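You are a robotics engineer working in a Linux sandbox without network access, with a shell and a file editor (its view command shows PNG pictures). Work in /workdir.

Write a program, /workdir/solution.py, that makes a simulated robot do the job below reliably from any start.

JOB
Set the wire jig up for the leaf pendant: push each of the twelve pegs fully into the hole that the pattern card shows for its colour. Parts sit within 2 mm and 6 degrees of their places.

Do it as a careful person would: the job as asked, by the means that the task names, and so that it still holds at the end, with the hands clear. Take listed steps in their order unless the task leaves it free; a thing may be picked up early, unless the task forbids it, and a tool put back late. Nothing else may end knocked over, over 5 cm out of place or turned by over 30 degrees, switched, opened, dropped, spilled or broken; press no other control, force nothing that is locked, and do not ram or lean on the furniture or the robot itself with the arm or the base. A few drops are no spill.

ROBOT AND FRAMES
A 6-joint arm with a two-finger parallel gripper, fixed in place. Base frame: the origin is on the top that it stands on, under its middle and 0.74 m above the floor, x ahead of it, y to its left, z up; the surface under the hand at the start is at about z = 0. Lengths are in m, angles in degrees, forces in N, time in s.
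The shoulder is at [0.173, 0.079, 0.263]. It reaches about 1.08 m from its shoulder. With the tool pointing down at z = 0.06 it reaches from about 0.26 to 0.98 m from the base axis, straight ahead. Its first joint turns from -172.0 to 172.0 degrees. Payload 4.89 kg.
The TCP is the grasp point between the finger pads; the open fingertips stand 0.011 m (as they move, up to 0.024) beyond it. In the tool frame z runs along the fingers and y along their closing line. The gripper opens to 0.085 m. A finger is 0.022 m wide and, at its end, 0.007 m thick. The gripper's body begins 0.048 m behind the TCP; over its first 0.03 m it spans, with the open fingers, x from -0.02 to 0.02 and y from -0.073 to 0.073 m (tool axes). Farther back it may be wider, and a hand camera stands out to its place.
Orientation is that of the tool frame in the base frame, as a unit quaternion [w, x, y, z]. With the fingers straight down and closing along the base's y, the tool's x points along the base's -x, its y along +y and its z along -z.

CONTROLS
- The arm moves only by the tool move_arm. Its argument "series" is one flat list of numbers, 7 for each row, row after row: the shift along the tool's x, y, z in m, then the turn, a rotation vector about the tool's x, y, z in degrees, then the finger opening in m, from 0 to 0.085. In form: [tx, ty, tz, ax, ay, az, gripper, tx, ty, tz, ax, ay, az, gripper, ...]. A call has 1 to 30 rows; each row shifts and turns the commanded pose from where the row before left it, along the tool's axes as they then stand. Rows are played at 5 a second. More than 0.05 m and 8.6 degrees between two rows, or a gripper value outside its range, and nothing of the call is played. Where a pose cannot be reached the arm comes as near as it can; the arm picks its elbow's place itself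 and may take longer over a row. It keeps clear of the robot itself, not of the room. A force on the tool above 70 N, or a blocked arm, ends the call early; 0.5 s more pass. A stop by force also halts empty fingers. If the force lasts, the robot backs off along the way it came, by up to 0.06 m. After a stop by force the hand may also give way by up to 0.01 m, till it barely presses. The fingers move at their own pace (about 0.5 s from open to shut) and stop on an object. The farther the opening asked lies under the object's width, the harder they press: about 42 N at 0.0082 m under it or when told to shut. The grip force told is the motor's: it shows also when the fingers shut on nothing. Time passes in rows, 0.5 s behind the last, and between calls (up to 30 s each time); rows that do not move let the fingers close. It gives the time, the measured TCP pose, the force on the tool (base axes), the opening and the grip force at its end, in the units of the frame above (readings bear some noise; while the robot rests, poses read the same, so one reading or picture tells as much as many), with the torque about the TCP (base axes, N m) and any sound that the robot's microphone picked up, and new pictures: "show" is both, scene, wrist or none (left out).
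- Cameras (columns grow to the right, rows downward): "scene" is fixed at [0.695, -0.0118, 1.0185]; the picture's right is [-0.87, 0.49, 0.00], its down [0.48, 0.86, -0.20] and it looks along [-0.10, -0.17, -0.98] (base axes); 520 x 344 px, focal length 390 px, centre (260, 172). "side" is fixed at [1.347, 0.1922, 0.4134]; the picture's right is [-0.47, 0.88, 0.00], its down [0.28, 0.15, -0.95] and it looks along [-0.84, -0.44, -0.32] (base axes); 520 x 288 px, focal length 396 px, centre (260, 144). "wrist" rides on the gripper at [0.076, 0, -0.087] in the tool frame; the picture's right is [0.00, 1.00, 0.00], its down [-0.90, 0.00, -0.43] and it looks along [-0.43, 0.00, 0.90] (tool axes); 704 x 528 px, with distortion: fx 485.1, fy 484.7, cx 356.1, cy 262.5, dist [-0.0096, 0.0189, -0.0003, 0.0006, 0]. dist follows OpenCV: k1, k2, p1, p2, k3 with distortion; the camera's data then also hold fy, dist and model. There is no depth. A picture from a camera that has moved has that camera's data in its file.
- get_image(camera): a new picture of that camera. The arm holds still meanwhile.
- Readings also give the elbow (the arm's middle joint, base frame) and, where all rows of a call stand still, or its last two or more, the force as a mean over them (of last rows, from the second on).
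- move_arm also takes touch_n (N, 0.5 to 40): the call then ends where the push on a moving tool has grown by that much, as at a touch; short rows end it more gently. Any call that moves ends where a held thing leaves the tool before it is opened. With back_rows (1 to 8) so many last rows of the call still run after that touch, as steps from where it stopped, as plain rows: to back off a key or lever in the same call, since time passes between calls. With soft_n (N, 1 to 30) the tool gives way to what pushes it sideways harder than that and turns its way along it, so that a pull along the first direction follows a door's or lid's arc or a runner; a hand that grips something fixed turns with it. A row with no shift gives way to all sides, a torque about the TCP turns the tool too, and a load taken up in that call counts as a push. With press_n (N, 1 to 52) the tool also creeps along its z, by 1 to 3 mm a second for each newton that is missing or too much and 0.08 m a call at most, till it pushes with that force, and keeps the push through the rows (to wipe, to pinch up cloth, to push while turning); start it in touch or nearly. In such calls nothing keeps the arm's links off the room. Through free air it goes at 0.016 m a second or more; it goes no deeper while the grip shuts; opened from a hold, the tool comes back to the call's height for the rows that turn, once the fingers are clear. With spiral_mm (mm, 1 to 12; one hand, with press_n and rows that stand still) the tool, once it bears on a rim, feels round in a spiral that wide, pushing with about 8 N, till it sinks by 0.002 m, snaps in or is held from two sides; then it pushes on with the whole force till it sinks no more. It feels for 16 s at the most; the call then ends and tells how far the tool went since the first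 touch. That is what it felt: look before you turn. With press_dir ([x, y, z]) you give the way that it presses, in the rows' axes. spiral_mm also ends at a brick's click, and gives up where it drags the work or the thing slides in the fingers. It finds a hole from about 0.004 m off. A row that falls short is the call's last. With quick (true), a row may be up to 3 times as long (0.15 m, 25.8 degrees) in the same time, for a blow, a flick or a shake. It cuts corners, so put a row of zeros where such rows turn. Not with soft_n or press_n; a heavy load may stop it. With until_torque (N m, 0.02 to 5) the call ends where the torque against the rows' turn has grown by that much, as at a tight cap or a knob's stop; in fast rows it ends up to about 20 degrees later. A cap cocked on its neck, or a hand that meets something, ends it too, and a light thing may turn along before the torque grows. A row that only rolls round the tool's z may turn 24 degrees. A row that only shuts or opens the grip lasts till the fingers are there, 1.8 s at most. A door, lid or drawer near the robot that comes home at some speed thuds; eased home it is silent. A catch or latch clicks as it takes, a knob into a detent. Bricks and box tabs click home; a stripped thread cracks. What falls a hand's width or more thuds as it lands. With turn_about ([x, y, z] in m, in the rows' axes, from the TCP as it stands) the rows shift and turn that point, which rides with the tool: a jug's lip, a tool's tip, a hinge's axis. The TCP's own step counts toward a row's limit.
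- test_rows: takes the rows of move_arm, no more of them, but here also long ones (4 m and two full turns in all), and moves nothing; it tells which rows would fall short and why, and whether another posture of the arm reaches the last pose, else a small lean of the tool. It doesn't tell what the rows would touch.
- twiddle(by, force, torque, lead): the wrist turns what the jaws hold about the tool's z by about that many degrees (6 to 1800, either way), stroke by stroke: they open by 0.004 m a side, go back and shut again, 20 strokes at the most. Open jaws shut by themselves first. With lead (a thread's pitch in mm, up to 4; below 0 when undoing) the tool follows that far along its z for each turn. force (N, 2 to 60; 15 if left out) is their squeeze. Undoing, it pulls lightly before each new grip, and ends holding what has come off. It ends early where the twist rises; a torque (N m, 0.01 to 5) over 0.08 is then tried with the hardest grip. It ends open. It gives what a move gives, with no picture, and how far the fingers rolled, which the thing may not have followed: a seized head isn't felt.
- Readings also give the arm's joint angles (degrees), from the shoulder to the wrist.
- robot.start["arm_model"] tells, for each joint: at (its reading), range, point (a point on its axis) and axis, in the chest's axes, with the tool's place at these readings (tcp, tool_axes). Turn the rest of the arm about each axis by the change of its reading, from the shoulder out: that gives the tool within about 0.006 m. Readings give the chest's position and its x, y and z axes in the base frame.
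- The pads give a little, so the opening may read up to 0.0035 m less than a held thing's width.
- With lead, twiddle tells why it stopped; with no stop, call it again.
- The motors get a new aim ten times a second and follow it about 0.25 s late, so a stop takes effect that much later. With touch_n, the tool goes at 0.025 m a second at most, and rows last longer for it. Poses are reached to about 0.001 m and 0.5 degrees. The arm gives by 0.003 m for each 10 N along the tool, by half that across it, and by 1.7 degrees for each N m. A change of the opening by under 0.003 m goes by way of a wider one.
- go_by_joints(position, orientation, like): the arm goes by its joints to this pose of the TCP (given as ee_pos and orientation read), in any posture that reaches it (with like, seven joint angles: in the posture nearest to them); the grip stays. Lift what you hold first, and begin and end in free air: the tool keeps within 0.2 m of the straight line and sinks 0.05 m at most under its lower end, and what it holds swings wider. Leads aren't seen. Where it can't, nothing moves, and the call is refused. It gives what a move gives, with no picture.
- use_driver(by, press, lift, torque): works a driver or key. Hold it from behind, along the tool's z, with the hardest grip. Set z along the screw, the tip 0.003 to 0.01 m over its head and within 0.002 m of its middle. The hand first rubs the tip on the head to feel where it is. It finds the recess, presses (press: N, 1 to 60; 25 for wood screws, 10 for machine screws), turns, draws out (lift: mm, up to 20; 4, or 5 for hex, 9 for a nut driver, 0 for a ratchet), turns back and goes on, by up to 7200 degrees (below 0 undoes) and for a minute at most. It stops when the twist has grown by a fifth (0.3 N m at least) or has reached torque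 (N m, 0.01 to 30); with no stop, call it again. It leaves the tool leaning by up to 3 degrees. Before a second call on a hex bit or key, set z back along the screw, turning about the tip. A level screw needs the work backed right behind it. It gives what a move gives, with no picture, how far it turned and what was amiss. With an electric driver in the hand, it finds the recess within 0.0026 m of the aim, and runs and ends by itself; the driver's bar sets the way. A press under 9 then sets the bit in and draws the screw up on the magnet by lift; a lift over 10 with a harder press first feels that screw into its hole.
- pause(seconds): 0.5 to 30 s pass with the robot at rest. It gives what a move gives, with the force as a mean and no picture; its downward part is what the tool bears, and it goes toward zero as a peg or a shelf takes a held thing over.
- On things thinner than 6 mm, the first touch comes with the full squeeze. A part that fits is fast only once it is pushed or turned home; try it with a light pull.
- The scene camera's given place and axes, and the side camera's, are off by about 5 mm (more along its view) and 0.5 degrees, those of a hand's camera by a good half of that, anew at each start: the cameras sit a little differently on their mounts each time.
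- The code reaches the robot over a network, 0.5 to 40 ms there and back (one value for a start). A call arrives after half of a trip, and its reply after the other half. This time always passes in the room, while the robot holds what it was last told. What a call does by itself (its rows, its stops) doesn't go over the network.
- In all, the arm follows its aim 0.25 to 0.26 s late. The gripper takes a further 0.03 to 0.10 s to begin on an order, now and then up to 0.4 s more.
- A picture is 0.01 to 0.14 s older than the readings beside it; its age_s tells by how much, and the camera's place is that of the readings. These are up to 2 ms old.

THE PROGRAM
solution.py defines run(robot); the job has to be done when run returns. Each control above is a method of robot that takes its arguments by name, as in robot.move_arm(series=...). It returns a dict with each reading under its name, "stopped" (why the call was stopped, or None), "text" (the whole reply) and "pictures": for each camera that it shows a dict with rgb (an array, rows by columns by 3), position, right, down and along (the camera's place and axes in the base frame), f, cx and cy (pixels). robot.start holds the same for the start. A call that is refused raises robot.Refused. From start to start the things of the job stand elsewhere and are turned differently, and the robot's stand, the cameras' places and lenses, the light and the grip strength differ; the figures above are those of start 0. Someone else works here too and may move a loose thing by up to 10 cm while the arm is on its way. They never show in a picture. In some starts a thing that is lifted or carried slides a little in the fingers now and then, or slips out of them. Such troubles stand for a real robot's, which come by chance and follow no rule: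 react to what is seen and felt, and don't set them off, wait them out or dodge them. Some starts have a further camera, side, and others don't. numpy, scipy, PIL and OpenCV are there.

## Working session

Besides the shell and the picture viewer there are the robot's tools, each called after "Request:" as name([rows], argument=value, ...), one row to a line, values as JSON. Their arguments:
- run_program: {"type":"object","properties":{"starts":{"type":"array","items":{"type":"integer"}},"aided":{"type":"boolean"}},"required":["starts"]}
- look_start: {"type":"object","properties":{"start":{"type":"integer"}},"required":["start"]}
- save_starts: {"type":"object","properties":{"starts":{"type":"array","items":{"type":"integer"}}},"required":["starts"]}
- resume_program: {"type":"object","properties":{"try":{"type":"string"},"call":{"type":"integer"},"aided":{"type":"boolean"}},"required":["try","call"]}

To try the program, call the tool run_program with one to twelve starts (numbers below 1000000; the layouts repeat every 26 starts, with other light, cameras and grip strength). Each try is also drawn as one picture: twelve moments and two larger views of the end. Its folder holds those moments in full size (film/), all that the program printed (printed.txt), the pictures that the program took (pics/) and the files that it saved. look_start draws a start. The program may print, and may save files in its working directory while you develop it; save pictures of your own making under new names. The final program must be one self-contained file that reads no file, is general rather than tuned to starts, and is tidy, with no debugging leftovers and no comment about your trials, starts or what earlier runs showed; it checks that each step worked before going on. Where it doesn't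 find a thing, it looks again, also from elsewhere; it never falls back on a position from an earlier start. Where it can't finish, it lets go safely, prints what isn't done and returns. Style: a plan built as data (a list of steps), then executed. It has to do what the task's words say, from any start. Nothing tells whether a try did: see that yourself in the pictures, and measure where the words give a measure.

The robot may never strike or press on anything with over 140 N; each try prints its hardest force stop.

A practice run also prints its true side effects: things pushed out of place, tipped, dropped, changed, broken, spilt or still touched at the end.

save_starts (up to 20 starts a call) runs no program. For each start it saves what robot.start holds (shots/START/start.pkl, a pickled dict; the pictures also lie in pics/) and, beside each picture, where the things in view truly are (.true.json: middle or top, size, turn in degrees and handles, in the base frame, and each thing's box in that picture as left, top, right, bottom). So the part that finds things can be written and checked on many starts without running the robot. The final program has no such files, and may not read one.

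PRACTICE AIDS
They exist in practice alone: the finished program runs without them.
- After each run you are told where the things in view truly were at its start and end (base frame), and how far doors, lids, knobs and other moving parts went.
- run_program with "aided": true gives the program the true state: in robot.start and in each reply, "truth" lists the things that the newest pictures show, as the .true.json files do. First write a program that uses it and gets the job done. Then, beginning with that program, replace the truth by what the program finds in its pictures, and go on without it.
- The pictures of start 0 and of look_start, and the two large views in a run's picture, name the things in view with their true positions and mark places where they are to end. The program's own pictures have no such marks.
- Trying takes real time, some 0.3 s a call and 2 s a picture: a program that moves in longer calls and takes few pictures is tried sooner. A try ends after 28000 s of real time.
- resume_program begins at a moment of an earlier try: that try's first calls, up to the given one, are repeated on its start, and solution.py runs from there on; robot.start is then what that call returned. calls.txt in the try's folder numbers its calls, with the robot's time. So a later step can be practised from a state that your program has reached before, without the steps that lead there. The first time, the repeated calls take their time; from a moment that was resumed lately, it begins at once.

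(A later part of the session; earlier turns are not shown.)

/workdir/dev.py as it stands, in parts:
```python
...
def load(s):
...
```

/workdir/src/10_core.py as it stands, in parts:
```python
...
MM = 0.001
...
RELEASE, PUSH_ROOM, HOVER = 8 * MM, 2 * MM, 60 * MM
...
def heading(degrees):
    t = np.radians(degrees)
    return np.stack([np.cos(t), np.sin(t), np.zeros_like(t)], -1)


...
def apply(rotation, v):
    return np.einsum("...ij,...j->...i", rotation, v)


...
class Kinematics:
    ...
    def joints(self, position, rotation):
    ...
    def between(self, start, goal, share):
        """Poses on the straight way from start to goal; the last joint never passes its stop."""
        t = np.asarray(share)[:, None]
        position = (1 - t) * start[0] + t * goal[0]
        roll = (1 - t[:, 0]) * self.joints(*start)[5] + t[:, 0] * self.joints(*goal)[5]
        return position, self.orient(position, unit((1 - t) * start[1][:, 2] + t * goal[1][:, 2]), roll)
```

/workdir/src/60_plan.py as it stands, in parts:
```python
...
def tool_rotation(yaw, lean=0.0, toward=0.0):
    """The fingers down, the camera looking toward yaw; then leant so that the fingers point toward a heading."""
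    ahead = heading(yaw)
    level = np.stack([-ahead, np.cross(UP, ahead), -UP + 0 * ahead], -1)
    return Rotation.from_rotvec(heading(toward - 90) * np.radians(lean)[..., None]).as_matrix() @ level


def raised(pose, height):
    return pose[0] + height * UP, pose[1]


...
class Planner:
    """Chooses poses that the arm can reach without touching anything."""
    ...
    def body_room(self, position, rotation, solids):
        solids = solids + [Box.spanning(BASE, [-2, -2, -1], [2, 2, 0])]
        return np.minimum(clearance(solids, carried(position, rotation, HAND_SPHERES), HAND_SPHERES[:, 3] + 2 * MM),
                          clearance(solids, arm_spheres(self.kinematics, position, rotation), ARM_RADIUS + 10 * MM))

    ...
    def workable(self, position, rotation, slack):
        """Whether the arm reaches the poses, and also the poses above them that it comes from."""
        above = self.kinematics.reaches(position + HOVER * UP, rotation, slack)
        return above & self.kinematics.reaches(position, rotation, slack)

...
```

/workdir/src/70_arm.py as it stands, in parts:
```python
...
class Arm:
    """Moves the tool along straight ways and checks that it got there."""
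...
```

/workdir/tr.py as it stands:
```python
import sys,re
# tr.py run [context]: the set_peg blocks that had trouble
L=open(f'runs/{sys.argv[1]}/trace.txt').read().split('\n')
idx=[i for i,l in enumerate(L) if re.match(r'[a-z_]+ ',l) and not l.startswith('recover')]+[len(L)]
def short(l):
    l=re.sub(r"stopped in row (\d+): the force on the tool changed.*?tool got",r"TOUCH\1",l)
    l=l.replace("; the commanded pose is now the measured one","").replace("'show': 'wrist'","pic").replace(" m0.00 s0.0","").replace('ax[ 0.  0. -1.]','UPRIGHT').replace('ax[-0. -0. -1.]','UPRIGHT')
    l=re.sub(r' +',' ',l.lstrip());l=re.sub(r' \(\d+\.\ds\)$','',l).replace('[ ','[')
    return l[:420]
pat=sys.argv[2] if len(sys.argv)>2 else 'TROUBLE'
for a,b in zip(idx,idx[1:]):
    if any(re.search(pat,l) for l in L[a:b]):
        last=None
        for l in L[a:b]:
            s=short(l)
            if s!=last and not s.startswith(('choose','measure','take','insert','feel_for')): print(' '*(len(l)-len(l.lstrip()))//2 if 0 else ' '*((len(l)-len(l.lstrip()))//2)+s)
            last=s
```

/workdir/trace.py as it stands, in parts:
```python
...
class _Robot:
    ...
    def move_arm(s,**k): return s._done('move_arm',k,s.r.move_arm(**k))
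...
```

Request:
run_program(starts=[32,33,34,37,41,51,52,54,48,38], aided=true)

```text
start 32: the program ran to its end; ended at 433 s after 217 calls; force stops 0; side effects: none; picture: runs/015_start32/film.png
truly, at the start (base frame, m): green jig peg middle [0.832, -0.413, 0.016], turned 160.0 degrees; blue jig peg middle [0.428, -0.318, 0.011], turned 84.0 degrees; blue jig peg middle [0.599, -0.198, 0.016], turned 32.0 degrees; red jig peg middle [0.679, -0.201, 0.016], turned 129.0 degrees; red jig peg middle [0.329, -0.184, 0.016], turned -150.0 degrees; red jig peg middle [0.426, -0.41, 0.008], turned 107.0 degrees; red jig peg middle [0.419, -0.428, 0.016], turned -3.0 degrees; yellow jig peg middle [0.54, -0.18, 0.016], turned -110.0 degrees; yellow jig peg middle [0.851, -0.337, 0.016], turned -106.0 degrees; yellow jig peg middle [0.302, -0.41, 0.016], turned 0.0 degrees; yellow jig peg middle [0.282, -0.233, 0.016], turned -58.0 degrees; yellow jig peg middle [0.372, -0.163, 0.016], turned 19.0 degrees; peg holder middle [0.365, -0.305, 0.011], turned 180.0 degrees; peg holder middle [0.792, -0.299, 0.011], turned -173.0 degrees; pattern card middle [0.596, -0.566, 0.133], turned -177.0 degrees
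truly, at the end (base frame, m): green jig peg middle [0.555, -0.346, 0.032], turned 153.0 degrees; blue jig peg middle [0.507, -0.362, 0.032], turned -100.0 degrees; blue jig peg middle [0.603, -0.362, 0.032], turned 46.0 degrees; red jig peg middle [0.603, -0.314, 0.032], turned 115.0 degrees; red jig peg middle [0.587, -0.282, 0.032], turned -45.0 degrees; red jig peg middle [0.523, -0.282, 0.032], turned -160.0 degrees; red jig peg middle [0.507, -0.314, 0.032], turned 12.0 degrees; yellow jig peg middle [0.555, -0.298, 0.032], turned -117.0 degrees; yellow jig peg middle [0.475, -0.346, 0.032], turned 97.0 degrees; yellow jig peg middle [0.635, -0.346, 0.032], turned 45.0 degrees; yellow jig peg middle [0.555, -0.394, 0.032], turned -58.0 degrees; yellow jig peg middle [0.555, -0.266, 0.032], turned 27.0 degrees; peg holder middle [0.365, -0.305, 0.011], turned 180.0 degrees; peg holder middle [0.792, -0.299, 0.011], turned -173.0 degrees; pattern card middle [0.596, -0.566, 0.133], turned -177.0 degrees
All 12 pegs are home.

start 33: the program ran to its end; ended at 440 s after 207 calls; force stops 0; side effects: none; picture: runs/015_start33/film.png
truly, at the start (base frame, m): green jig peg middle [0.521, -0.661, 0.016], turned 69.0 degrees; blue jig peg middle [0.057, -0.522, 0.016], turned -34.0 degrees; blue jig peg middle [0.347, -0.8, 0.016], turned -65.0 degrees; red jig peg middle [0.473, -0.65, 0.016], turned 138.0 degrees; red jig peg middle [0.197, -0.549, 0.008], turned -124.0 degrees; red jig peg middle [0.151, -0.346, 0.016], turned 99.0 degrees; red jig peg middle [0.462, -0.569, 0.016], turned 159.0 degrees; yellow jig peg middle [0.429, -0.591, 0.016], turned -13.0 degrees; yellow jig peg middle [0.37, -0.515, 0.016], turned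 12.0 degrees; yellow jig peg middle [0.41, -0.566, 0.016], turned -112.0 degrees; yellow jig peg middle [0.134, -0.436, 0.016], turned -89.0 degrees; yellow jig peg middle [0.172, -0.387, 0.016], turned 11.0 degrees; peg holder middle [0.184, -0.474, 0.011], turned 135.0 degrees; pattern card middle [0.18, -0.86, 0.133], turned 136.0 degrees; blue wire reel middle [0.028, -0.339, 0.015], turned 135.0 degrees
truly, at the end (base frame, m): green jig peg middle [0.289, -0.637, 0.032], turned 54.0 degrees; blue jig peg middle [0.312, -0.682, 0.032], turned -72.0 degrees; blue jig peg middle [0.244, -0.614, 0.032], turned -64.0 degrees; red jig peg middle [0.346, -0.648, 0.032], turned 131.0 degrees; red jig peg middle [0.312, -0.569, 0.032], turned -34.0 degrees; red jig peg middle [0.278, -0.581, 0.032], turned 114.0 degrees; red jig peg middle [0.357, -0.615, 0.032], turned 122.0 degrees; yellow jig peg middle [0.323, -0.604, 0.032], turned -20.0 degrees; yellow jig peg middle [0.346, -0.694, 0.032], turned -25.0 degrees; yellow jig peg middle [0.255, -0.671, 0.032], turned -123.0 degrees; yellow jig peg middle [0.232, -0.581, 0.032], turned -89.0 degrees; yellow jig peg middle [0.346, -0.58, 0.032], turned 102.0 degrees; peg holder middle [0.184, -0.474, 0.011], turned 135.0 degrees; peg holder middle [0.46, -0.75, 0.011], turned 135.0 degrees; pattern card middle [0.18, -0.86, 0.133], turned 136.0 degrees
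All 12 pegs are home.

start 34: the program ran to its end; ended at 617 s after 284 calls; force stops 0; side effects: none; picture: runs/015_start34/film.png
truly, at the start (base frame, m): green jig peg middle [0.538, -0.809, 0.016], turned -28.0 degrees; blue jig peg middle [0.14, -0.609, 0.016], turned 80.0 degrees; blue jig peg middle [0.366, -0.679, 0.011], turned 53.0 degrees; red jig peg middle [0.379, -0.639, 0.016], turned 115.0 degrees; red jig peg middle [0.178, -0.568, 0.016], turned 19.0 degrees; red jig peg middle [0.176, -0.472, 0.016], turned -159.0 degrees; red jig peg middle [0.287, -0.859, 0.016], turned 40.0 degrees; yellow jig peg middle [0.318, -0.58, 0.016], turned -80.0 degrees; yellow jig peg middle [0.401, -0.675, 0.016], turned -15.0 degrees; yellow jig peg middle [0.103, -0.435, 0.016], turned 139.0 degrees; yellow jig peg middle [0.327, -0.648, 0.006], turned 51.0 degrees; peg holder middle [0.113, -0.544, 0.011], turned 135.0 degrees; pattern card middle [0.095, -0.872, 0.133], turned 139.0 degrees; red wire reel middle [0.021, -0.346, 0.015], turned 175.0 degrees; blue wire reel middle [-0.042, -0.41, 0.015], turned 135.0 degrees; peg holder middle [0.389, -0.82, 0.011], turned 135.0 degrees
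truly, at the end (base frame, m): green jig peg middle [0.219, -0.707, 0.032], turned -51.0 degrees; blue jig peg middle [0.242, -0.753, 0.032], turned 42.0 degrees; blue jig peg middle [0.174, -0.685, 0.032], turned 62.0 degrees; red jig peg middle [0.275, -0.719, 0.032], turned 108.0 degrees; red jig peg middle [0.241, -0.64, 0.032], turned 41.0 degrees; red jig peg middle [0.208, -0.651, 0.032], turned -159.0 degrees; red jig peg middle [0.286, -0.685, 0.032], turned 40.0 degrees; yellow jig peg middle [0.253, -0.673, 0.032], turned -36.0 degrees; yellow jig peg middle [0.276, -0.651, 0.032], turned 75.0 degrees; yellow jig peg middle [0.276, -0.764, 0.032], turned 124.0 degrees; yellow jig peg middle [0.185, -0.742, 0.032], turned 15.0 degrees; yellow jig peg middle [0.162, -0.651, 0.032], turned -111.0 degrees; peg holder middle [0.113, -0.544, 0.011], turned 135.0 degrees; peg holder middle [0.389, -0.82, 0.011], turned 135.0 degrees; pattern card middle [0.095, -0.872, 0.133], turned 139.0 degrees
set peg L6 yellow: the arm fell short of its goal
set peg L6 yellow: the arm fell short of its goal
set peg L6 yellow: the arm fell short of its goal
set peg L6 yellow: the arm fell short of its goal
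All 12 pegs are home.

start 37: the program ran to its end; ended at 475 s after 229 calls; force stops 0; side effects: none; picture: runs/015_start37/film.png
truly, at the start (base frame, m): green jig peg middle [0.463, -0.865, 0.016], turned 2.0 degrees; blue jig peg middle [0.41, -0.547, 0.016], turned 79.0 degrees; blue jig peg middle [0.507, -0.703, 0.016], turned -54.0 degrees; red jig peg middle [0.339, -0.478, 0.016], turned 75.0 degrees; red jig peg middle [0.074, -0.456, 0.008], turned -65.0 degrees; red jig peg middle [0.278, -0.411, 0.016], turned 41.0 degrees; red jig peg middle [0.247, -0.711, 0.016], turned -148.0 degrees; yellow jig peg middle [0.558, -0.644, 0.016], turned 170.0 degrees; yellow jig peg middle [0.375, -0.815, 0.016], turned 5.0 degrees; yellow jig peg middle [0.272, -0.771, 0.016], turned 93.0 degrees; yellow jig peg middle [0.103, -0.556, 0.016], turned -73.0 degrees; yellow jig peg middle [0.139, -0.578, 0.016], turned 137.0 degrees; peg holder middle [0.189, -0.427, 0.011], turned 118.0 degrees; red wire reel middle [0.092, -0.276, 0.015], turned 175.0 degrees; blue wire reel middle [0.028, -0.339, 0.015], turned 135.0 degrees; green wire reel middle [-0.035, -0.403, 0.015], turned 155.0 degrees
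truly, at the end (base frame, m): green jig peg middle [0.29, -0.637, 0.032], turned -6.0 degrees; blue jig peg middle [0.244, -0.615, 0.032], turned 80.0 degrees; blue jig peg middle [0.311, -0.682, 0.032], turned -17.0 degrees; red jig peg middle [0.278, -0.58, 0.032], turned 67.0 degrees; red jig peg middle [0.312, -0.569, 0.032], turned 31.0 degrees; red jig peg middle [0.346, -0.649, 0.032], turned 41.0 degrees; red jig peg middle [0.357, -0.615, 0.032], turned -163.0 degrees; yellow jig peg middle [0.345, -0.581, 0.032], turned 80.0 degrees; yellow jig peg middle [0.232, -0.58, 0.032], turned -64.0 degrees; yellow jig peg middle [0.346, -0.694, 0.032], turned -177.0 degrees; yellow jig peg middle [0.323, -0.603, 0.032], turned -51.0 degrees; yellow jig peg middle [0.255, -0.671, 0.032], turned 145.0 degrees; peg holder middle [0.426, -0.746, 0.011], turned 131.0 degrees; peg holder middle [0.189, -0.427, 0.011], turned 118.0 degrees; pattern card middle [0.095, -0.774, 0.133], turned 135.0 degrees
set peg L6 yellow: the yellow peg slipped out of the fingers
All 12 pegs are home.

start 41: the program ran to its end; ended at 456 s after 214 calls; force stops 0; side effects: none; picture: runs/015_start41/film.png
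truly, at the start (base frame, m): green jig peg middle [0.158, 0.81, 0.016], turned -137.0 degrees; blue jig peg middle [0.055, 0.555, 0.016], turned -145.0 degrees; blue jig peg middle [0.325, 0.877, 0.016], turned -162.0 degrees; red jig peg middle [0.293, 0.793, 0.016], turned 35.0 degrees; red jig peg middle [0.228, 0.361, 0.016], turned 115.0 degrees; red jig peg middle [0.13, 0.39, 0.016], turned 20.0 degrees; red jig peg middle [0.225, 0.952, 0.016], turned 1.0 degrees; yellow jig peg middle [0.055, 0.844, 0.016], turned -58.0 degrees; yellow jig peg middle [0.347, 0.686, 0.016], turned -168.0 degrees; yellow jig peg middle [0.122, 0.356, 0.016], turned -43.0 degrees; yellow jig peg middle [0.361, 0.532, 0.006], turned -73.0 degrees; yellow jig peg middle [0.287, 0.421, 0.016], turned 13.0 degrees
truly, at the end (base frame, m): green jig peg middle [0.246, 0.655, 0.032], turned -144.0 degrees; blue jig peg middle [0.262, 0.607, 0.032], turned -151.0 degrees; blue jig peg middle [0.262, 0.703, 0.032], turned -146.0 degrees; red jig peg middle [0.182, 0.623, 0.032], turned 58.0 degrees; red jig peg middle [0.214, 0.607, 0.032], turned 130.0 degrees; red jig peg middle [0.214, 0.703, 0.032], turned 27.0 degrees; red jig peg middle [0.182, 0.687, 0.032], turned -104.0 degrees; yellow jig peg middle [0.198, 0.655, 0.032], turned -28.0 degrees; yellow jig peg middle [0.294, 0.655, 0.032], turned -168.0 degrees; yellow jig peg middle [0.166, 0.655, 0.032], turned -133.0 degrees; yellow jig peg middle [0.246, 0.575, 0.032], turned 97.0 degrees; yellow jig peg middle [0.246, 0.735, 0.032], turned -122.0 degrees; peg holder middle [0.181, 0.869, 0.011], turned -92.0 degrees; peg holder middle [0.266, 0.468, 0.011], turned -72.0 degrees; pattern card middle [0.477, 0.666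, 0.133], turned -89.0 degrees
All 12 pegs are home.

start 51: the program ran to its end; ended at 412 s after 201 calls; force stops 0; side effects: none; picture: runs/015_start51/film.png
truly, at the start (base frame, m): green jig peg middle [0.847, -0.293, 0.016], turned -68.0 degrees; blue jig peg middle [0.33, -0.207, 0.016], turned -105.0 degrees; blue jig peg middle [0.661, -0.411, 0.012], turned -11.0 degrees; red jig peg middle [0.61, -0.118, 0.016], turned 171.0 degrees; red jig peg middle [0.396, -0.399, 0.016], turned -24.0 degrees; red jig peg middle [0.654, -0.155, 0.008], turned 5.0 degrees; red jig peg middle [0.891, -0.217, 0.016], turned -86.0 degrees; yellow jig peg middle [0.58, -0.377, 0.016], turned -94.0 degrees; yellow jig peg middle [0.91, -0.312, 0.016], turned 95.0 degrees; yellow jig peg middle [0.449, -0.357, 0.016], turned 94.0 degrees; yellow jig peg middle [0.539, -0.152, 0.016], turned 80.0 degrees; yellow jig peg middle [0.362, -0.342, 0.016], turned -121.0 degrees; green wire reel middle [0.21, -0.36, 0.015], turned -160.0 degrees; pattern card middle [0.61, -0.524, 0.133], turned 180.0 degrees; peg holder middle [0.415, -0.255, 0.011], turned -180.0 degrees; blue wire reel middle [0.21, -0.27, 0.015], turned 180.0 degrees
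truly, at the end (base frame, m): green jig peg middle [0.605, -0.296, 0.032], turned -83.0 degrees; blue jig peg middle [0.653, -0.312, 0.032], turned -120.0 degrees; blue jig peg middle [0.557, -0.312, 0.032], turned 113.0 degrees; red jig peg middle [0.653, -0.264, 0.032], turned 164.0 degrees; red jig peg middle [0.557, -0.264, 0.032], turned -1.0 degrees; red jig peg middle [0.573, -0.232, 0.032], turned -101.0 degrees; red jig peg middle [0.637, -0.232, 0.032], turned -147.0 degrees; yellow jig peg middle [0.605, -0.344, 0.032], turned -94.0 degrees; yellow jig peg middle [0.605, -0.248, 0.032], turned 79.0 degrees; yellow jig peg middle [0.525, -0.296, 0.032], turned 147.0 degrees; yellow jig peg middle [0.685, -0.296, 0.032], turned 140.0 degrees; yellow jig peg middle [0.605, -0.216, 0.032], turned -53.0 degrees; peg holder middle [0.788, -0.217, 0.011], turned 175.0 degrees; peg holder middle [0.415, -0.255, 0.011], turned -180.0 degrees; pattern card middle [0.61, -0.524, 0.133], turned 180.0 degrees
All 12 pegs are home.

start 52: the program ran to its end; ended at 434 s after 210 calls; force stops 0; side effects: none; picture: runs/015_start52/film.png
truly, at the start (base frame, m): green jig peg middle [0.706, -0.387, 0.015], turned -1.0 degrees; blue jig peg middle [0.536, -0.382, 0.016], turned -160.0 degrees; blue jig peg middle [0.881, -0.202, 0.016], turned -94.0 degrees; red jig peg middle [0.911, -0.271, 0.016], turned -176.0 degrees; red jig peg middle [0.626, -0.389, 0.016], turned 138.0 degrees; red jig peg middle [0.348, -0.173, 0.016], turned 35.0 degrees; red jig peg middle [0.679, -0.128, 0.016], turned 138.0 degrees; yellow jig peg middle [0.534, -0.122, 0.016], turned -15.0 degrees; yellow jig peg middle [0.899, -0.371, 0.016],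 turned -98.0 degrees; peg holder middle [0.415, -0.255, 0.011], turned -180.0 degrees
truly, at the end (base frame, m): green jig peg middle [0.605, -0.296, 0.032], turned 42.0 degrees; blue jig peg middle [0.557, -0.312, 0.032], turned 170.0 degrees; blue jig peg middle [0.653, -0.312, 0.032], turned -108.0 degrees; red jig peg middle [0.573, -0.232, 0.032], turned 125.0 degrees; red jig peg middle [0.637, -0.232, 0.032], turned 94.0 degrees; red jig peg middle [0.557, -0.264, 0.032], turned 51.0 degrees; red jig peg middle [0.653, -0.264, 0.032], turned 124.0 degrees; yellow jig peg middle [0.605, -0.248, 0.032], turned -23.0 degrees; yellow jig peg middle [0.525, -0.296, 0.032], turned 157.0 degrees; yellow jig peg middle [0.685, -0.296, 0.032], turned 109.0 degrees; yellow jig peg middle [0.605, -0.344, 0.032], turned 66.0 degrees; yellow jig peg middle [0.605, -0.216, 0.032], turned 142.0 degrees; peg holder middle [0.415, -0.255, 0.011], turned -180.0 degrees; peg holder middle [0.805, -0.255, 0.011], turned -180.0 degrees; pattern card middle [0.61, -0.524, 0.133], turned 180.0 degrees
All 12 pegs are home.

start 54: the program ran to its end; ended at 423 s after 206 calls; force stops 0; side effects: none; picture: runs/015_start54/film.png
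truly, at the start (base frame, m): green jig peg middle [0.888, -0.287, 0.016], turned -36.0 degrees; blue jig peg middle [0.34, -0.264, 0.016], turned 166.0 degrees; blue jig peg middle [0.805, -0.217, 0.027], turned -146.0 degrees; red jig peg middle [0.548, -0.139, 0.016], turned -144.0 degrees; red jig peg middle [0.359, -0.14, 0.016], turned 135.0 degrees; red jig peg middle [0.644, -0.394, 0.008], turned -1.0 degrees; red jig peg middle [0.683, -0.163, 0.016], turned -25.0 degrees; yellow jig peg middle [0.527, -0.17, 0.016], turned 72.0 degrees; yellow jig peg middle [0.776, -0.15, 0.016], turned 19.0 degrees; yellow jig peg middle [0.317, -0.221, 0.016], turned -51.0 degrees; yellow jig peg middle [0.491, -0.117, 0.016], turned -28.0 degrees; yellow jig peg middle [0.365, -0.368, 0.016], turned 71.0 degrees; pattern card middle [0.616, -0.527, 0.133], turned -179.0 degrees; green wire reel middle [0.21, -0.36, 0.015], turned -160.0 degrees; peg holder middle [0.415, -0.255, 0.011], turned -180.0 degrees; blue wire reel middle [0.21, -0.27, 0.015], turned 180.0 degrees
truly, at the end (base frame, m): green jig peg middle [0.605, -0.296, 0.032], turned -51.0 degrees; blue jig peg middle [0.557, -0.312, 0.032], turned -136.0 degrees; blue jig peg middle [0.653, -0.312, 0.032], turned -161.0 degrees; red jig peg middle [0.653, -0.264, 0.032], turned -151.0 degrees; red jig peg middle [0.637, -0.232, 0.032], turned -166.0 degrees; red jig peg middle [0.573, -0.232, 0.032], turned 43.0 degrees; red jig peg middle [0.557, -0.264, 0.032], turned -40.0 degrees; yellow jig peg middle [0.605, -0.344, 0.032], turned 64.0 degrees; yellow jig peg middle [0.685, -0.296, 0.032], turned -79.0 degrees; yellow jig peg middle [0.605, -0.216, 0.032], turned 54.0 degrees; yellow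 jig peg middle [0.605, -0.248, 0.032], turned -58.0 degrees; yellow jig peg middle [0.525, -0.296, 0.032], turned 94.0 degrees; peg holder middle [0.415, -0.255, 0.011], turned -180.0 degrees; peg holder middle [0.783, -0.268, 0.011], turned -178.0 degrees; pattern card middle [0.616, -0.527, 0.133], turned -179.0 degrees
All 12 pegs are home.

start 48: the program ran to its end; ended at 501 s after 237 calls; force stops 0; side effects: none; picture: runs/015_start48/film.png
truly, at the start (base frame, m): green jig peg middle [0.298, -0.527, 0.013], turned -6.0 degrees; blue jig peg middle [0.32, -0.485, 0.016], turned -46.0 degrees; blue jig peg middle [0.519, -0.675, 0.016], turned 57.0 degrees; red jig peg middle [0.331, -0.713, 0.016], turned 124.0 degrees; red jig peg middle [0.031, -0.46, 0.016], turned 59.0 degrees; red jig peg middle [0.147, -0.705, 0.008], turned 114.0 degrees; red jig peg middle [0.497, -0.778, 0.016], turned 52.0 degrees; yellow jig peg middle [0.241, -0.778, 0.016], turned 37.0 degrees; yellow jig peg middle [0.203, -0.734, 0.016], turned 37.0 degrees; yellow jig peg middle [0.392, -0.632, 0.016], turned 8.0 degrees; yellow jig peg middle [0.058, -0.556, 0.016], turned -149.0 degrees; yellow jig peg middle [0.156, -0.34, 0.016], turned -95.0 degrees
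truly, at the end (base frame, m): green jig peg middle [0.219, -0.637, 0.032], turned -15.0 degrees; blue jig peg middle [0.241, -0.682, 0.032], turned -8.0 degrees; blue jig peg middle [0.173, -0.615, 0.032], turned -18.0 degrees; red jig peg middle [0.286, -0.614, 0.032], turned -36.0 degrees; red jig peg middle [0.275, -0.648, 0.032], turned 81.0 degrees; red jig peg middle [0.242, -0.569, 0.032], turned 17.0 degrees; red jig peg middle [0.207, -0.581, 0.032], turned 30.0 degrees; yellow jig peg middle [0.275, -0.581, 0.032], turned 36.0 degrees; yellow jig peg middle [0.185, -0.671, 0.032], turned 37.0 degrees; yellow jig peg middle [0.253, -0.603, 0.032], turned 0.0 degrees; yellow jig peg middle [0.275, -0.694, 0.032], turned -125.0 degrees; yellow jig peg middle [0.162, -0.581, 0.032], turned -88.0 degrees; peg holder middle [0.163, -0.423, 0.011], turned 142.0 degrees; peg holder middle [0.389, -0.749, 0.011], turned 135.0 degrees; pattern card middle [0.045, -0.763, 0.133], turned 135.0 degrees
set peg J4 red: the red peg has moved
All 12 pegs are home.

start 38: the program ran to its end; ended at 434 s after 216 calls; force stops 0; side effects: none; picture: runs/015_start38/film.png
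truly, at the start (base frame, m): green jig peg middle [0.803, -0.091, 0.016], turned 99.0 degrees; blue jig peg middle [0.503, -0.239, 0.016], turned -34.0 degrees; blue jig peg middle [1.057, -0.283, 0.016], turned -121.0 degrees; red jig peg middle [0.9, -0.111, 0.016], turned 74.0 degrees; red jig peg middle [0.46, -0.302, 0.016], turned 124.0 degrees; red jig peg middle [0.483, -0.219, 0.016], turned 136.0 degrees; red jig peg middle [0.812, -0.326, 0.016], turned 62.0 degrees; yellow jig peg middle [0.968, -0.091, 0.016], turned -139.0 degrees; yellow jig peg middle [0.676, -0.055, 0.016], turned 90.0 degrees; yellow jig peg middle [0.718, -0.333, 0.016], turned 104.0 degrees; yellow jig peg middle [0.68, -0.114, 0.006], turned 0.0 degrees; yellow jig peg middle [0.447, -0.167, 0.016], turned 67.0 degrees; leaflet middle [0.07, -0.474, 0.133], turned 180.0 degrees; felt washer middle [0.265, -0.3, 0.004], turned 0.0 degrees; green wire reel middle [0.36, -0.31, 0.015], turned -160.0 degrees; felt washer middle [0.265, -0.215, 0.004], turned 0.0 degrees
truly, at the end (base frame, m): green jig peg middle [0.755, -0.246, 0.032], turned 84.0 degrees; blue jig peg middle [0.707, -0.262, 0.032], turned -70.0 degrees; blue jig peg middle [0.803, -0.262, 0.032], turned -121.0 degrees; red jig peg middle [0.803, -0.214, 0.032], turned 66.0 degrees; red jig peg middle [0.723, -0.182, 0.032], turned 117.0 degrees; red jig peg middle [0.707, -0.214, 0.032], turned 151.0 degrees; red jig peg middle [0.787, -0.182, 0.032], turned -133.0 degrees; yellow jig peg middle [0.755, -0.198, 0.032], turned -153.0 degrees; yellow jig peg middle [0.835, -0.246, 0.032], turned 82.0 degrees; yellow jig peg middle [0.755, -0.166, 0.032], turned 67.0 degrees; yellow jig peg middle [0.675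, -0.246, 0.032], turned -166.0 degrees; yellow jig peg middle [0.755, -0.294, 0.032], turned 97.0 degrees; peg holder middle [0.587, -0.112, 0.011], turned 170.0 degrees; peg holder middle [0.955, -0.205, 0.011], turned -180.0 degrees; pattern card middle [0.769, -0.466, 0.133], turned -177.0 degrees
All 12 pegs are home.
```

```bash
cd /workdir && python3 tr.py 015_start34 | cut -c1-260 | head -120
```

```text
set_peg 0 L6 yellow
 = <yellow [322.6 -645. 6. ] ax[0.76 -0.65 -0. ] m0.24 s1.4>
  #193 t392 rows6 {pic} [368.7 -702.9 117.7] w85.4 F [0.6, -0.3, 0.5] 
  #194 t394 rows6 {pic} [267.4 -599.7 115.7] w85.4 F [0.0, 0.1, -0.2] 
  note_pegs = [<yellow [323.6 -645.2 6. ] ax[0.77 -0.63 -0. ] m0.23 s2.0>]
 = <yellow [323.6 -645.2 6. ] ax[0.77 -0.63 -0. ] m0.23 s2.0>
 grasp = <grasp lean 0 open 44 direct False at [332.6 -642.9 26.5] <yellow [-7.5 -5.5 20.5] ax[0. 1. 0.]>>
  #195 t397 rows5 {pic} [332.8 -643.3 86.5] w43.6 F [-0.5, 0.7, -0.2] 
  refit = <yellow [323.4 -645. 6. ] ax[0.77 -0.63 -0. ] m0.17 s1.0>
  #196 t401 rows18 {pic, 'touch_n': 5} [332.1 -641.5 27.1] w43.6 F [0.0, -0.3, 0.3] 
  refit = <yellow [323.4 -645.1 6. ] ax[0.77 -0.63 -0. ] m0.13 s1.0>
  #197 t402 rows3 {pic, 'touch_n': 5} [331. -642.1 27.1] w43.6 F [0.4, -0.1, 0.5] 
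  refit = <yellow [323.4 -645. 6. ] ax[0.77 -0.63 -0. ] m0.14 s1.0>
  #198 t403 rows3 {pic, 'touch_n': 5} [332.4 -642.6 27. ] w43.6 F [-0.3, 0.1, 0.5] 
  #199 t404 rows2 [332.4 -642.6 27. ] w31.2 F [0.5, -0.2, 0.1] 
  #200 t406 rows4 [334.1 -642.8 86. ] w31.2 F [0.0, 0.5, 0.2] 
 set_down rests16
  #201 t407 rows5 [274.3 -520.1 88.2] w31.2 F [-1.2, -0.4, 0.1] 
  #202 t410 rows6 {'touch_n': 3} [274.6 -520.8 43.1] w31.2 F [0.2, 0.0, -0.6] 
  #203 t413 rows15 {'touch_n': 3} [274.8 -521.8 26.5] w31.2 F [1.1, -0.1, 0.8] TOUCH13 
  #204 t414 rows2 [274.8 -521.8 26.4] w39.2 F [-0.2, 0.2, 0.3] 
  #205 t415 rows4 [275.9 -520.8 85.5] w39.2 F [0.3, 0.3, -0.6] 
 = <yellow [266.3 -520.4 6. ] ax[0.5 -0.87 0. ]>
  #206 t417 rows4 {pic} [294.5 -586.8 117.9] w85.3 F [-0.4, 0.8, -0.8] 
  #207 t418 rows6 {pic} [222.8 -461.7 116.6] w85.3 F [-0.1, 0.7, 0.3] 
  note_pegs = [<yellow [264. -523. 6.] ax[0.47 -0.88 -0. ] m0.19 s2.0>]
 = <yellow [264. -523. 6.] ax[0.47 -0.88 -0. ] m0.19 s2.0>
 grasp = <grasp lean 50 open 25 direct True at [255.2 -506.6 24.9] <yellow [-2.5 -0. 26.5] ax[0.64 0. 0.77]>>
  #208 t423 rows16 {pic} [256. -505.9 84.2] w24.8 F [0.4, 0.7, 0.7] 
  refit = <yellow [263.4 -522.4 6. ] ax[0.47 -0.88 -0. ] m0.10 s1.0>
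  #209 t424 rows17 {pic, 'touch_n': 5} [255.2 -505.8 67.5] w24.8 F [0.5, 0.1, -0.5] 
  TROUBLE the arm fell short of its goal
recover 
 #210 t426 rows4 [255.3 -505.6 110.1] w25.1 F [-0.6, 0.2, 0.3] 
set_peg 1 L6 yellow
 = <yellow [264. -523. 6.] ax[0.47 -0.88 -0. ] m0.19 s2.0>
  #211 t428 rows9 {pic} [205.1 -566.7 116.8] w85.4 F [0.6, -0.5, 0.1] 
  #212 t430 rows6 {pic} [306.6 -465. 117.4] w85.4 F [0.0, 0.6, 0.5] 
  note_pegs = [<yellow [263.6 -522.2 6. ] ax[0.47 -0.88 -0. ] m0.24 s2.0>]
 = <yellow [263.6 -522.2 6. ] ax[0.47 -0.88 -0. ] m0.24 s2.0>
 grasp = <grasp lean 50 open 25 direct True at [254.9 -505.7 24.9] <yellow [-2.5 -0. 26.5] ax[0.64 0. 0.77]>>
  #213 t433 rows9 {pic} [254. -505.4 85.1] w24.7 F [0.2, 0.6, 0.0] 
  refit = <yellow [263.3 -522.1 6. ] ax[0.47 -0.88 -0. ] m0.07 s1.0>
  #214 t435 rows18 {pic, 'touch_n': 5} [254.4 -506.4 68. ] w24.7 F [0.7, 0.0, 0.3] 
  TROUBLE the arm fell short of its goal
recover 
 #215 t436 rows4 [253.7 -505.4 110.6] w24.7 F [0.1, 0.1, 0.4] 
set_peg 2 L6 yellow
  survey 1
   #220 t452 rows14 {pic} [116.1 -388.9 282.6] w84.9 F [0.3, -0.8, 0.5] 
   #221 t453 rows6 {pic} [76.1 -515.3 265.9] w84.9 F [0.6, -0.6, -0.3] 
   #222 t456 rows9 {pic} [177.1 -737.4 280.3] w84.9 F [0.3, -0.9, 0.2] 
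   #223 t458 rows9 {pic} [380.1 -876.4 273.9] w84.9 F [-0.5, 0.0, -0.4] 
   #224 t460 rows8 {pic} [524.1 -736.4 274.6] w84.9 F [0.1, -0.3, 0.1] 
   #225 t462 rows9 {pic} [321. -592.1 280.9] w84.9 F [-0.3, -0.4, 0.6] 
   note_pegs = [<yellow [264.7 -522.7 6. ] ax[0.46 -0.89 -0. ] m0.33 s3.3>]
 = <yellow [264.7 -522.7 6. ] ax[0.46 -0.89 -0. ] m0.33 s3.3>
  #226 t467 rows8 {pic} [256.4 -449.8 114. ] w84.9 F [0.0, 0.3, -0.1] 
  #227 t469 rows6 {pic} [292.3 -589.4 116.2] w84.9 F [-0.1, 0.0, 0.0] 
  note_pegs = [<yellow [263.9 -522. 6. ] ax[0.47 -0.88 -0. ] m0.13 s2.0>]
 = <yellow [263.9 -522. 6. ] ax[0.47 -0.88 -0. ] m0.13 s2.0>
 grasp = <grasp lean 50 open 25 direct True at [257. -509. 24.9] <yellow [-5. -0. 23.5] ax[0.64 0. 0.77]>>
  #228 t476 rows30 [259. -516.8 88.9] w25.0 F [0.1, -0.3, -0.2] 
  #229 t478 rows5 {pic} [255.4 -509.2 85.7] w25.0 F [0.5, -0.3, 0.4] 
  refit = <yellow [263.5 -522.1 6. ] ax[0.47 -0.88 -0. ] m0.06 s1.0>
  #230 t480 rows18 {pic, 'touch_n': 5} [255.1 -508.8 63.1] w25.0 F [-0.4, 0.3, -0.3] 
  TROUBLE the arm fell short of its goal
recover 
 #231 t481 rows4 [255.4 -509.4 109.9] w25.0 F [0.2, 0.3, 0.3] 
set_peg 3 L6 yellow
  survey 1
   #232 t488 rows30 [135.9 -403. 261.1] w85.3 F [0.3, 0.0, 0.0] 
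   #233 t489 rows6 {pic} [119.2 -388.3 281.4] w85.3 F [0.4, 0.4, -0.1] 
   #234 t491 rows6 {pic} [76.2 -517.5 260.4] w85.3 F [0.0, 0.1, -0.4] 
   #235 t493 rows9 {pic} [174.9 -736.2 283.6] w85.3 F [0.5, 0.2, 0.1] 
   #236 t496 rows9 {pic} [378.8 -879.6 274.2] w85.3 F [-0.1, -0.1, -0.6] 
   #237 t498 rows8 {pic} [525.3 -740. 275.1] w85.3 F [-0.7, 0.3, -0.4] 
   #238 t500 rows9 {pic} [320.5 -595.4 280.1] w85.3 F [0.8, -0.2, 0.4] 
   note_pegs = [<yellow [264.9 -522.6 6. ] ax[0.47 -0.88 -0. ] m0.34 s3.2>]
 = <yellow [264.9 -522.6 6. ] ax[0.47 -0.88 -0. ] m0.34 s3.2>
  #239 t504 rows8 {pic} [255.4 -450.5 119.1] w85.3 F [0.2, -0.2, 0.1] 
  #240 t506 rows6 {pic} [293.3 -589.2 115.4] w85.3 F [0.3, 0.5, 0.4] 
  note_pegs = [<yellow [263.9 -521.8 6. ] ax[0.47 -0.88 -0. ] m0.15 s2.0>]
 = <yellow [263.9 -521.8 6. ] ax[0.47 -0.88 -0. ] m0.15 s2.0>
 grasp = <grasp lean 50 open 25 direct True at [256.3 -507.8 25.9] <yellow [-5. -0. 25.] ax[0.64 0. 0.77]>>
  #241 t513 rows30 [261.2 -513.4 87.3] w25.1 F [-0.1, 0.0, 0.1] 
  #242 t515 rows5 {pic} [257.2 -505.6 84.1] w25.1 F [-0.2, 0.1, -0.6] 
  refit = <yellow [263.3 -522.1 6. ] ax[0.47 -0.88 -0. ] m0.07 s1.0>
  #243 t516 rows17 {pic, 'touch_n': 5} [257.1 -506.8 64. ] w25.1 F [0.1, 0.3, -0.1] 
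  TROUBLE the arm fell short of its goal
recover 
 #244 t518 rows4 [257. -505.6 111.2] w25.1 F [0.1, 0.1, 0.1] 
```

```bash
cd /workdir && python3 tr.py 015_start37 | cut -c1-260 | head -40; python3 tr.py 015_start48 | cut -c1-260 | head -30; for r in runs/015*; do echo $r $(grep -c 'spiral' $r/trace.txt) $(grep -c "touch_n': 5.*force on" $r/trace.txt); done
```

```text
set_peg 0 L6 yellow
 = <yellow [375. -815.5 21. ] UPRIGHT m0.35 s2.7>
  #191 t386 rows6 {pic} [444.6 -787.3 130.8] w85.1 F [0.3, -0.7, -1.1] 
  #192 t388 rows6 {pic} [320.1 -861.8 131.6] w85.1 F [-0.1, -0.8, 0.5] 
  note_pegs = [<yellow [375.2 -815.5 21. ] UPRIGHT m0.17 s1.9>]
 = <yellow [375.2 -815.5 21. ] UPRIGHT m0.17 s1.9>
 grasp = <grasp lean 0 open 25 direct True at [369.8 -820.8 38.5] <yellow [7.5 0. 17.5] ax[0. 0. 1.]>>
  #193 t392 rows12 {pic} [368.9 -820.5 98.5] w25.6 F [1.1, 0.4, -0.6] 
  refit = <yellow [374.8 -815.6 21. ] UPRIGHT m0.24 s1.0>
  #194 t396 rows17 {pic, 'touch_n': 5} [369.7 -821. 39.1] w25.6 F [-0.6, -0.5, -0.1] 
  refit = <yellow [374.8 -815.5 21. ] UPRIGHT m0.09 s0.8>
  #195 t397 rows2 [369.7 -821. 39.1] w11.9 F [0.0, 0.6, 0.9] 
  #196 t398 rows4 [369.7 -820.9 99.5] w0.0 F [0.2, 0.1, 0.4] 
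  TROUBLE the yellow peg slipped out of the fingers
recover 
 #197 t399 rows2 [369.7 -821. 99.5] w0.0 F [0.1, 0.4, -0.1] stopped in row 1: the held thing left the tool 
set_peg 0 J4 red
 = <red [330.4 -712.8 21. ] UPRIGHT m0.29 s4.0>
  #62 t133 rows5 {pic} [374.2 -655.4 131.1] w85.3 F [0.3, 1.0, 0.4] 
  #63 t134 rows6 {pic} [304.5 -781.7 131.6] w85.3 F [0.2, 0.5, -0.4] 
  note_pegs = [<red [330.6 -712.9 21. ] UPRIGHT m0.11 s2.0>]
 = <red [330.6 -712.9 21. ] UPRIGHT m0.11 s2.0>
 grasp = <grasp lean 0 open 29 direct True at [332.4 -714.6 38.5] <red [2.5 0. 17.5] ax[0. 0. 1.]>>
  #64 t136 rows4 {pic} [334.1 -715.1 98.7] w28.8 F [0.0, 0.4, 0.9] 
  refit = <red [330.6 -713. 21. ] UPRIGHT m0.09 s1.0>
  #65 t141 rows18 {pic, 'touch_n': 5} [330.9 -715.6 37.1] w28.8 F [0.1, -0.6, 0.3] 
  refit = <red [330.6 -712.9 21. ] UPRIGHT m1.00 s1.0>
  TROUBLE the red peg has moved
recover 
 #66 t142 rows5 [331.7 -716.6 108.6] w28.8 F [-1.2, -0.3, 0.1] 
runs/015_start32 2 0
runs/015_start33 4 0
runs/015_start34 3 0
runs/015_start37 5 0
runs/015_start38 1 0
runs/015_start41 7 0
runs/015_start48 3 0
runs/015_start51 0 0
runs/015_start52 2 0
runs/015_start54 5 0
```

```bash
cd /workdir && grep -n -E '^ *(208|209|214|230|243)\b' runs/015_start34/calls.txt | cut -c1-900; python3 tr.py 015_start34 'set_peg 4|set_peg 5' | cut -c1-200 | head -40; python3 - <<'E'
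import pickle
L=pickle.load(open('/workdir/runs/015_start34/log.pkl','rb'))
print(L.keys()); print(L['meta'][209])
E
ls runs/015_start34/pics | tail -5
```

```text
208:208 422.9 s move_arm
209:209 424.4 s move_arm
214:214 434.6 s move_arm
230:230 479.6 s move_arm
243:243 516.5 s move_arm
dict_keys(['jig', 'optics', 'meta', 'width', 'truth', 'start', 'boxes'])
{'wrist': {'position': array([ 0.2475, -0.4906,  0.1815]), 'right': array([-0.8808, -0.4735,  0.0033]), 'down': array([-0.4318,  0.8003, -0.4161]), 'along': array([ 0.1944, -0.368 , -0.9092]), 'f': 485.1, 'cx': 356.1, 'cy': 262.5, 'fy': 484.7, 'dist': array([-0.0096,  0.0189, -0.0003,  0.0006,  0.    ]), 'model': 'radial', 'age_s': 0.046, 'n': 209}}
326_wrist.png
327_wrist.json
327_wrist.png
328_wrist.json
328_wrist.png
```

```bash
cd /workdir && cat > solution.py <<'E'
import numpy as np
from scipy.spatial.transform import Rotation
def run(robot):
    s=robot.start
    print(s['text'][:900])
    w,x,y,z=s['orientation'];R=Rotation.from_quat([x,y,z,w]).as_matrix()
    d=R.T@np.array([0,0,-0.004])
    rows=[*d,0,0,0,0.025]*15
    print(robot.test_rows(series=[float(v) for v in rows])['text'])
    r=robot.move_arm(series=[float(v) for v in rows],touch_n=5,show='both')
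    print(r['text'])
    print({k:v for k,v in r.items() if k not in('text','pictures','truth')})
E
```

```text
(no output)
```

Request:
resume_program(try="015_start34", call=208)

```text
start 34: the program ran to its end; ended at 424 s after 2 calls; force stops 0; side effects: none; picture: runs/016_start34/film.png
truly, at the start (base frame, m): green jig peg middle [0.538, -0.809, 0.016], turned -28.0 degrees; blue jig peg middle [0.14, -0.609, 0.016], turned 80.0 degrees; blue jig peg middle [0.366, -0.679, 0.011], turned 53.0 degrees; red jig peg middle [0.379, -0.639, 0.016], turned 115.0 degrees; red jig peg middle [0.178, -0.568, 0.016], turned 19.0 degrees; red jig peg middle [0.176, -0.472, 0.016], turned -159.0 degrees; red jig peg middle [0.287, -0.859, 0.016], turned 40.0 degrees; yellow jig peg middle [0.318, -0.58, 0.016], turned -80.0 degrees; yellow jig peg middle [0.401, -0.675, 0.016], turned -15.0 degrees; yellow jig peg middle [0.103, -0.435, 0.016], turned 139.0 degrees; yellow jig peg middle [0.327, -0.648, 0.006], turned 51.0 degrees; peg holder middle [0.113, -0.544, 0.011], turned 135.0 degrees; pattern card middle [0.095, -0.872, 0.133], turned 139.0 degrees; red wire reel middle [0.021, -0.346, 0.015], turned 175.0 degrees; blue wire reel middle [-0.042, -0.41, 0.015], turned 135.0 degrees; peg holder middle [0.389, -0.82, 0.011], turned 135.0 degrees
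truly, at the end (base frame, m): green jig peg middle [0.219, -0.707, 0.032], turned -51.0 degrees; blue jig peg middle [0.242, -0.753, 0.032], turned 42.0 degrees; blue jig peg middle [0.174, -0.685, 0.032], turned 62.0 degrees; red jig peg middle [0.275, -0.719, 0.032], turned 108.0 degrees; red jig peg middle [0.241, -0.64, 0.032], turned 41.0 degrees; red jig peg middle [0.208, -0.651, 0.032], turned -159.0 degrees; red jig peg middle [0.286, -0.685, 0.032], turned 40.0 degrees; yellow jig peg middle [0.253, -0.673, 0.032], turned -36.0 degrees; yellow jig peg middle [0.276, -0.651, 0.032], turned 75.0 degrees; yellow jig peg middle [0.276, -0.764, 0.032], turned 124.0 degrees; yellow jig peg middle [0.185, -0.742, 0.032], turned 15.0 degrees; yellow jig peg middle [0.266, -0.526, 0.006], turned 28.0 degrees; peg holder middle [0.113, -0.544, 0.011], turned 135.0 degrees; red wire reel middle [0.021, -0.346, 0.015], turned 175.0 degrees; blue wire reel middle [-0.042, -0.41, 0.015], turned 135.0 degrees; peg holder middle [0.389, -0.82, 0.011], turned 135.0 degrees
t: 422.9
ee_pos: [0.2559, -0.5059, 0.0843]
orientation: [0.218, 0.778, -0.464, 0.362]
wrist_force: [0.2, -0.8, -0.1]
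mean force: [0.07, -0.06, 0.41]
torque: [0.04, -0.01, -0.01]
grip_width: 0.0249
gripper_force: 0.0
joint angles: [-94.3, 45.9, 0.0, 140.3, 231.5, 65.8, 157.5]
elbow: [0.0434, -0.3073, 0.5603]
joints allow a turn about the tool's z of: [10.0, -330.0]
chest position: [-0.0, -0.0001, 0.263]
chest axes: [[1.0, 0.0, 0.0], [0.0, 1.0, 0.0], [0.0, 0.0, 1.0]]
would fall short: row 5, 6, 7, 8, 9, 10, 11, 12, 13, 14, 15 (row 5: the arm would meet the robot's body; short by 0.004 m and 0.0 degrees; another posture of the arm reaches the last pose)
t: 424.4
ee_pos: [0.2561, -0.5062, 0.0668]
orientation: [0.218, 0.779, -0.464, 0.362]
wrist_force: [0.1, -0.6, 0.9]
torque: [0.0, -0.03, -0.02]
grip_width: 0.0249
gripper_force: 0.0
joint angles: [-94.3, 49.5, 0.0, 139.3, 234.0, 65.8, 157.5]
elbow: [0.0427, -0.3246, 0.5397]
out of reach, approached as far as the arm can: row 5 (row 5: the arm would meet the robot's body; short by 0.004 m and 0.0 degrees)
joints allow a turn about the tool's z of: [10.0, -330.0]
chest position: [-0.0, -0.0001, 0.263]
chest axes: [[1.0, 0.0, 0.0], [0.0, 1.0, 0.0], [0.0, 0.0, 1.0]]
{'stopped': None, 't': 424.4, 'ee_pos': [0.2561, -0.5062, 0.0668], 'orientation': [0.218, 0.779, -0.464, 0.362], 'wrist_force': [0.1, -0.6, 0.9], 'torque': [0.0, -0.03, -0.02], 'grip_width': 0.0249, 'gripper_force': 0.0, 'joint angles': [-94.3, 49.5, 0.0, 139.3, 234.0, 65.8, 157.5], 'elbow': [0.0427, -0.3246, 0.5397], 'out of reach, approached as far as the arm can': "row 5 (row 5: the arm would meet the robot's body; short by 0.004 m and 0.0 degrees)", "joints allow a turn about the tool's z of": [10.0, -330.0], 'chest position': [-0.0, -0.0001, 0.263], 'chest axes': [[1.0, 0.0, 0.0], [0.0, 1.0, 0.0], [0.0, 0.0, 1.0]]}
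```

```bash
cd /workdir && cat src/[0-9]*.py > solution.py && cat >> solution.py <<'E'
import pickle
def run(robot):
    arm=Arm(robot);k=arm.kinematics;rng=np.random.default_rng(0);out=[]
    pl=Planner(arm,None)
    while len(out)<350:
        r=rng.uniform(0.3,0.75);p=r*heading(np.array(rng.uniform(-75,80)));p[2]=rng.uniform(0.025,0.06)
        R=tool_rotation(np.array(rng.uniform(0,360)),np.array(rng.choice([0,20,40,50,56.])),np.array(rng.uniform(0,360)))
        if not pl.workable(p,R,2) or pl.body_room(p,R,[])<1.2*MM: continue
        rows=[];a=arm.aim
        for g,n in((raised((p,R),HOVER),10),((p,R),1)):
            places,turns=k.between(a,g,np.linspace(0,1,n+1));before=np.swapaxes(turns[:-1],1,2)
            rows+=np.c_[apply(before,np.diff(places,axis=0)),Rotation.from_matrix(before@turns[1:]).as_rotvec(degrees=True),np.full(n,0.04)].tolist();a=g
        try: t=robot.test_rows(series=[float(x) for row in rows for x in row])
        except robot.Refused as e: print('refused',e);continue
        if len(out)<2: print(t)
        out.append((p,R,k.joints(p,R),t['text']))
    pickle.dump((out,{a:b for a,b in robot.start.items() if a!='pictures'}),open('tr.pkl','wb'))
E
```

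```text
(no output)
```

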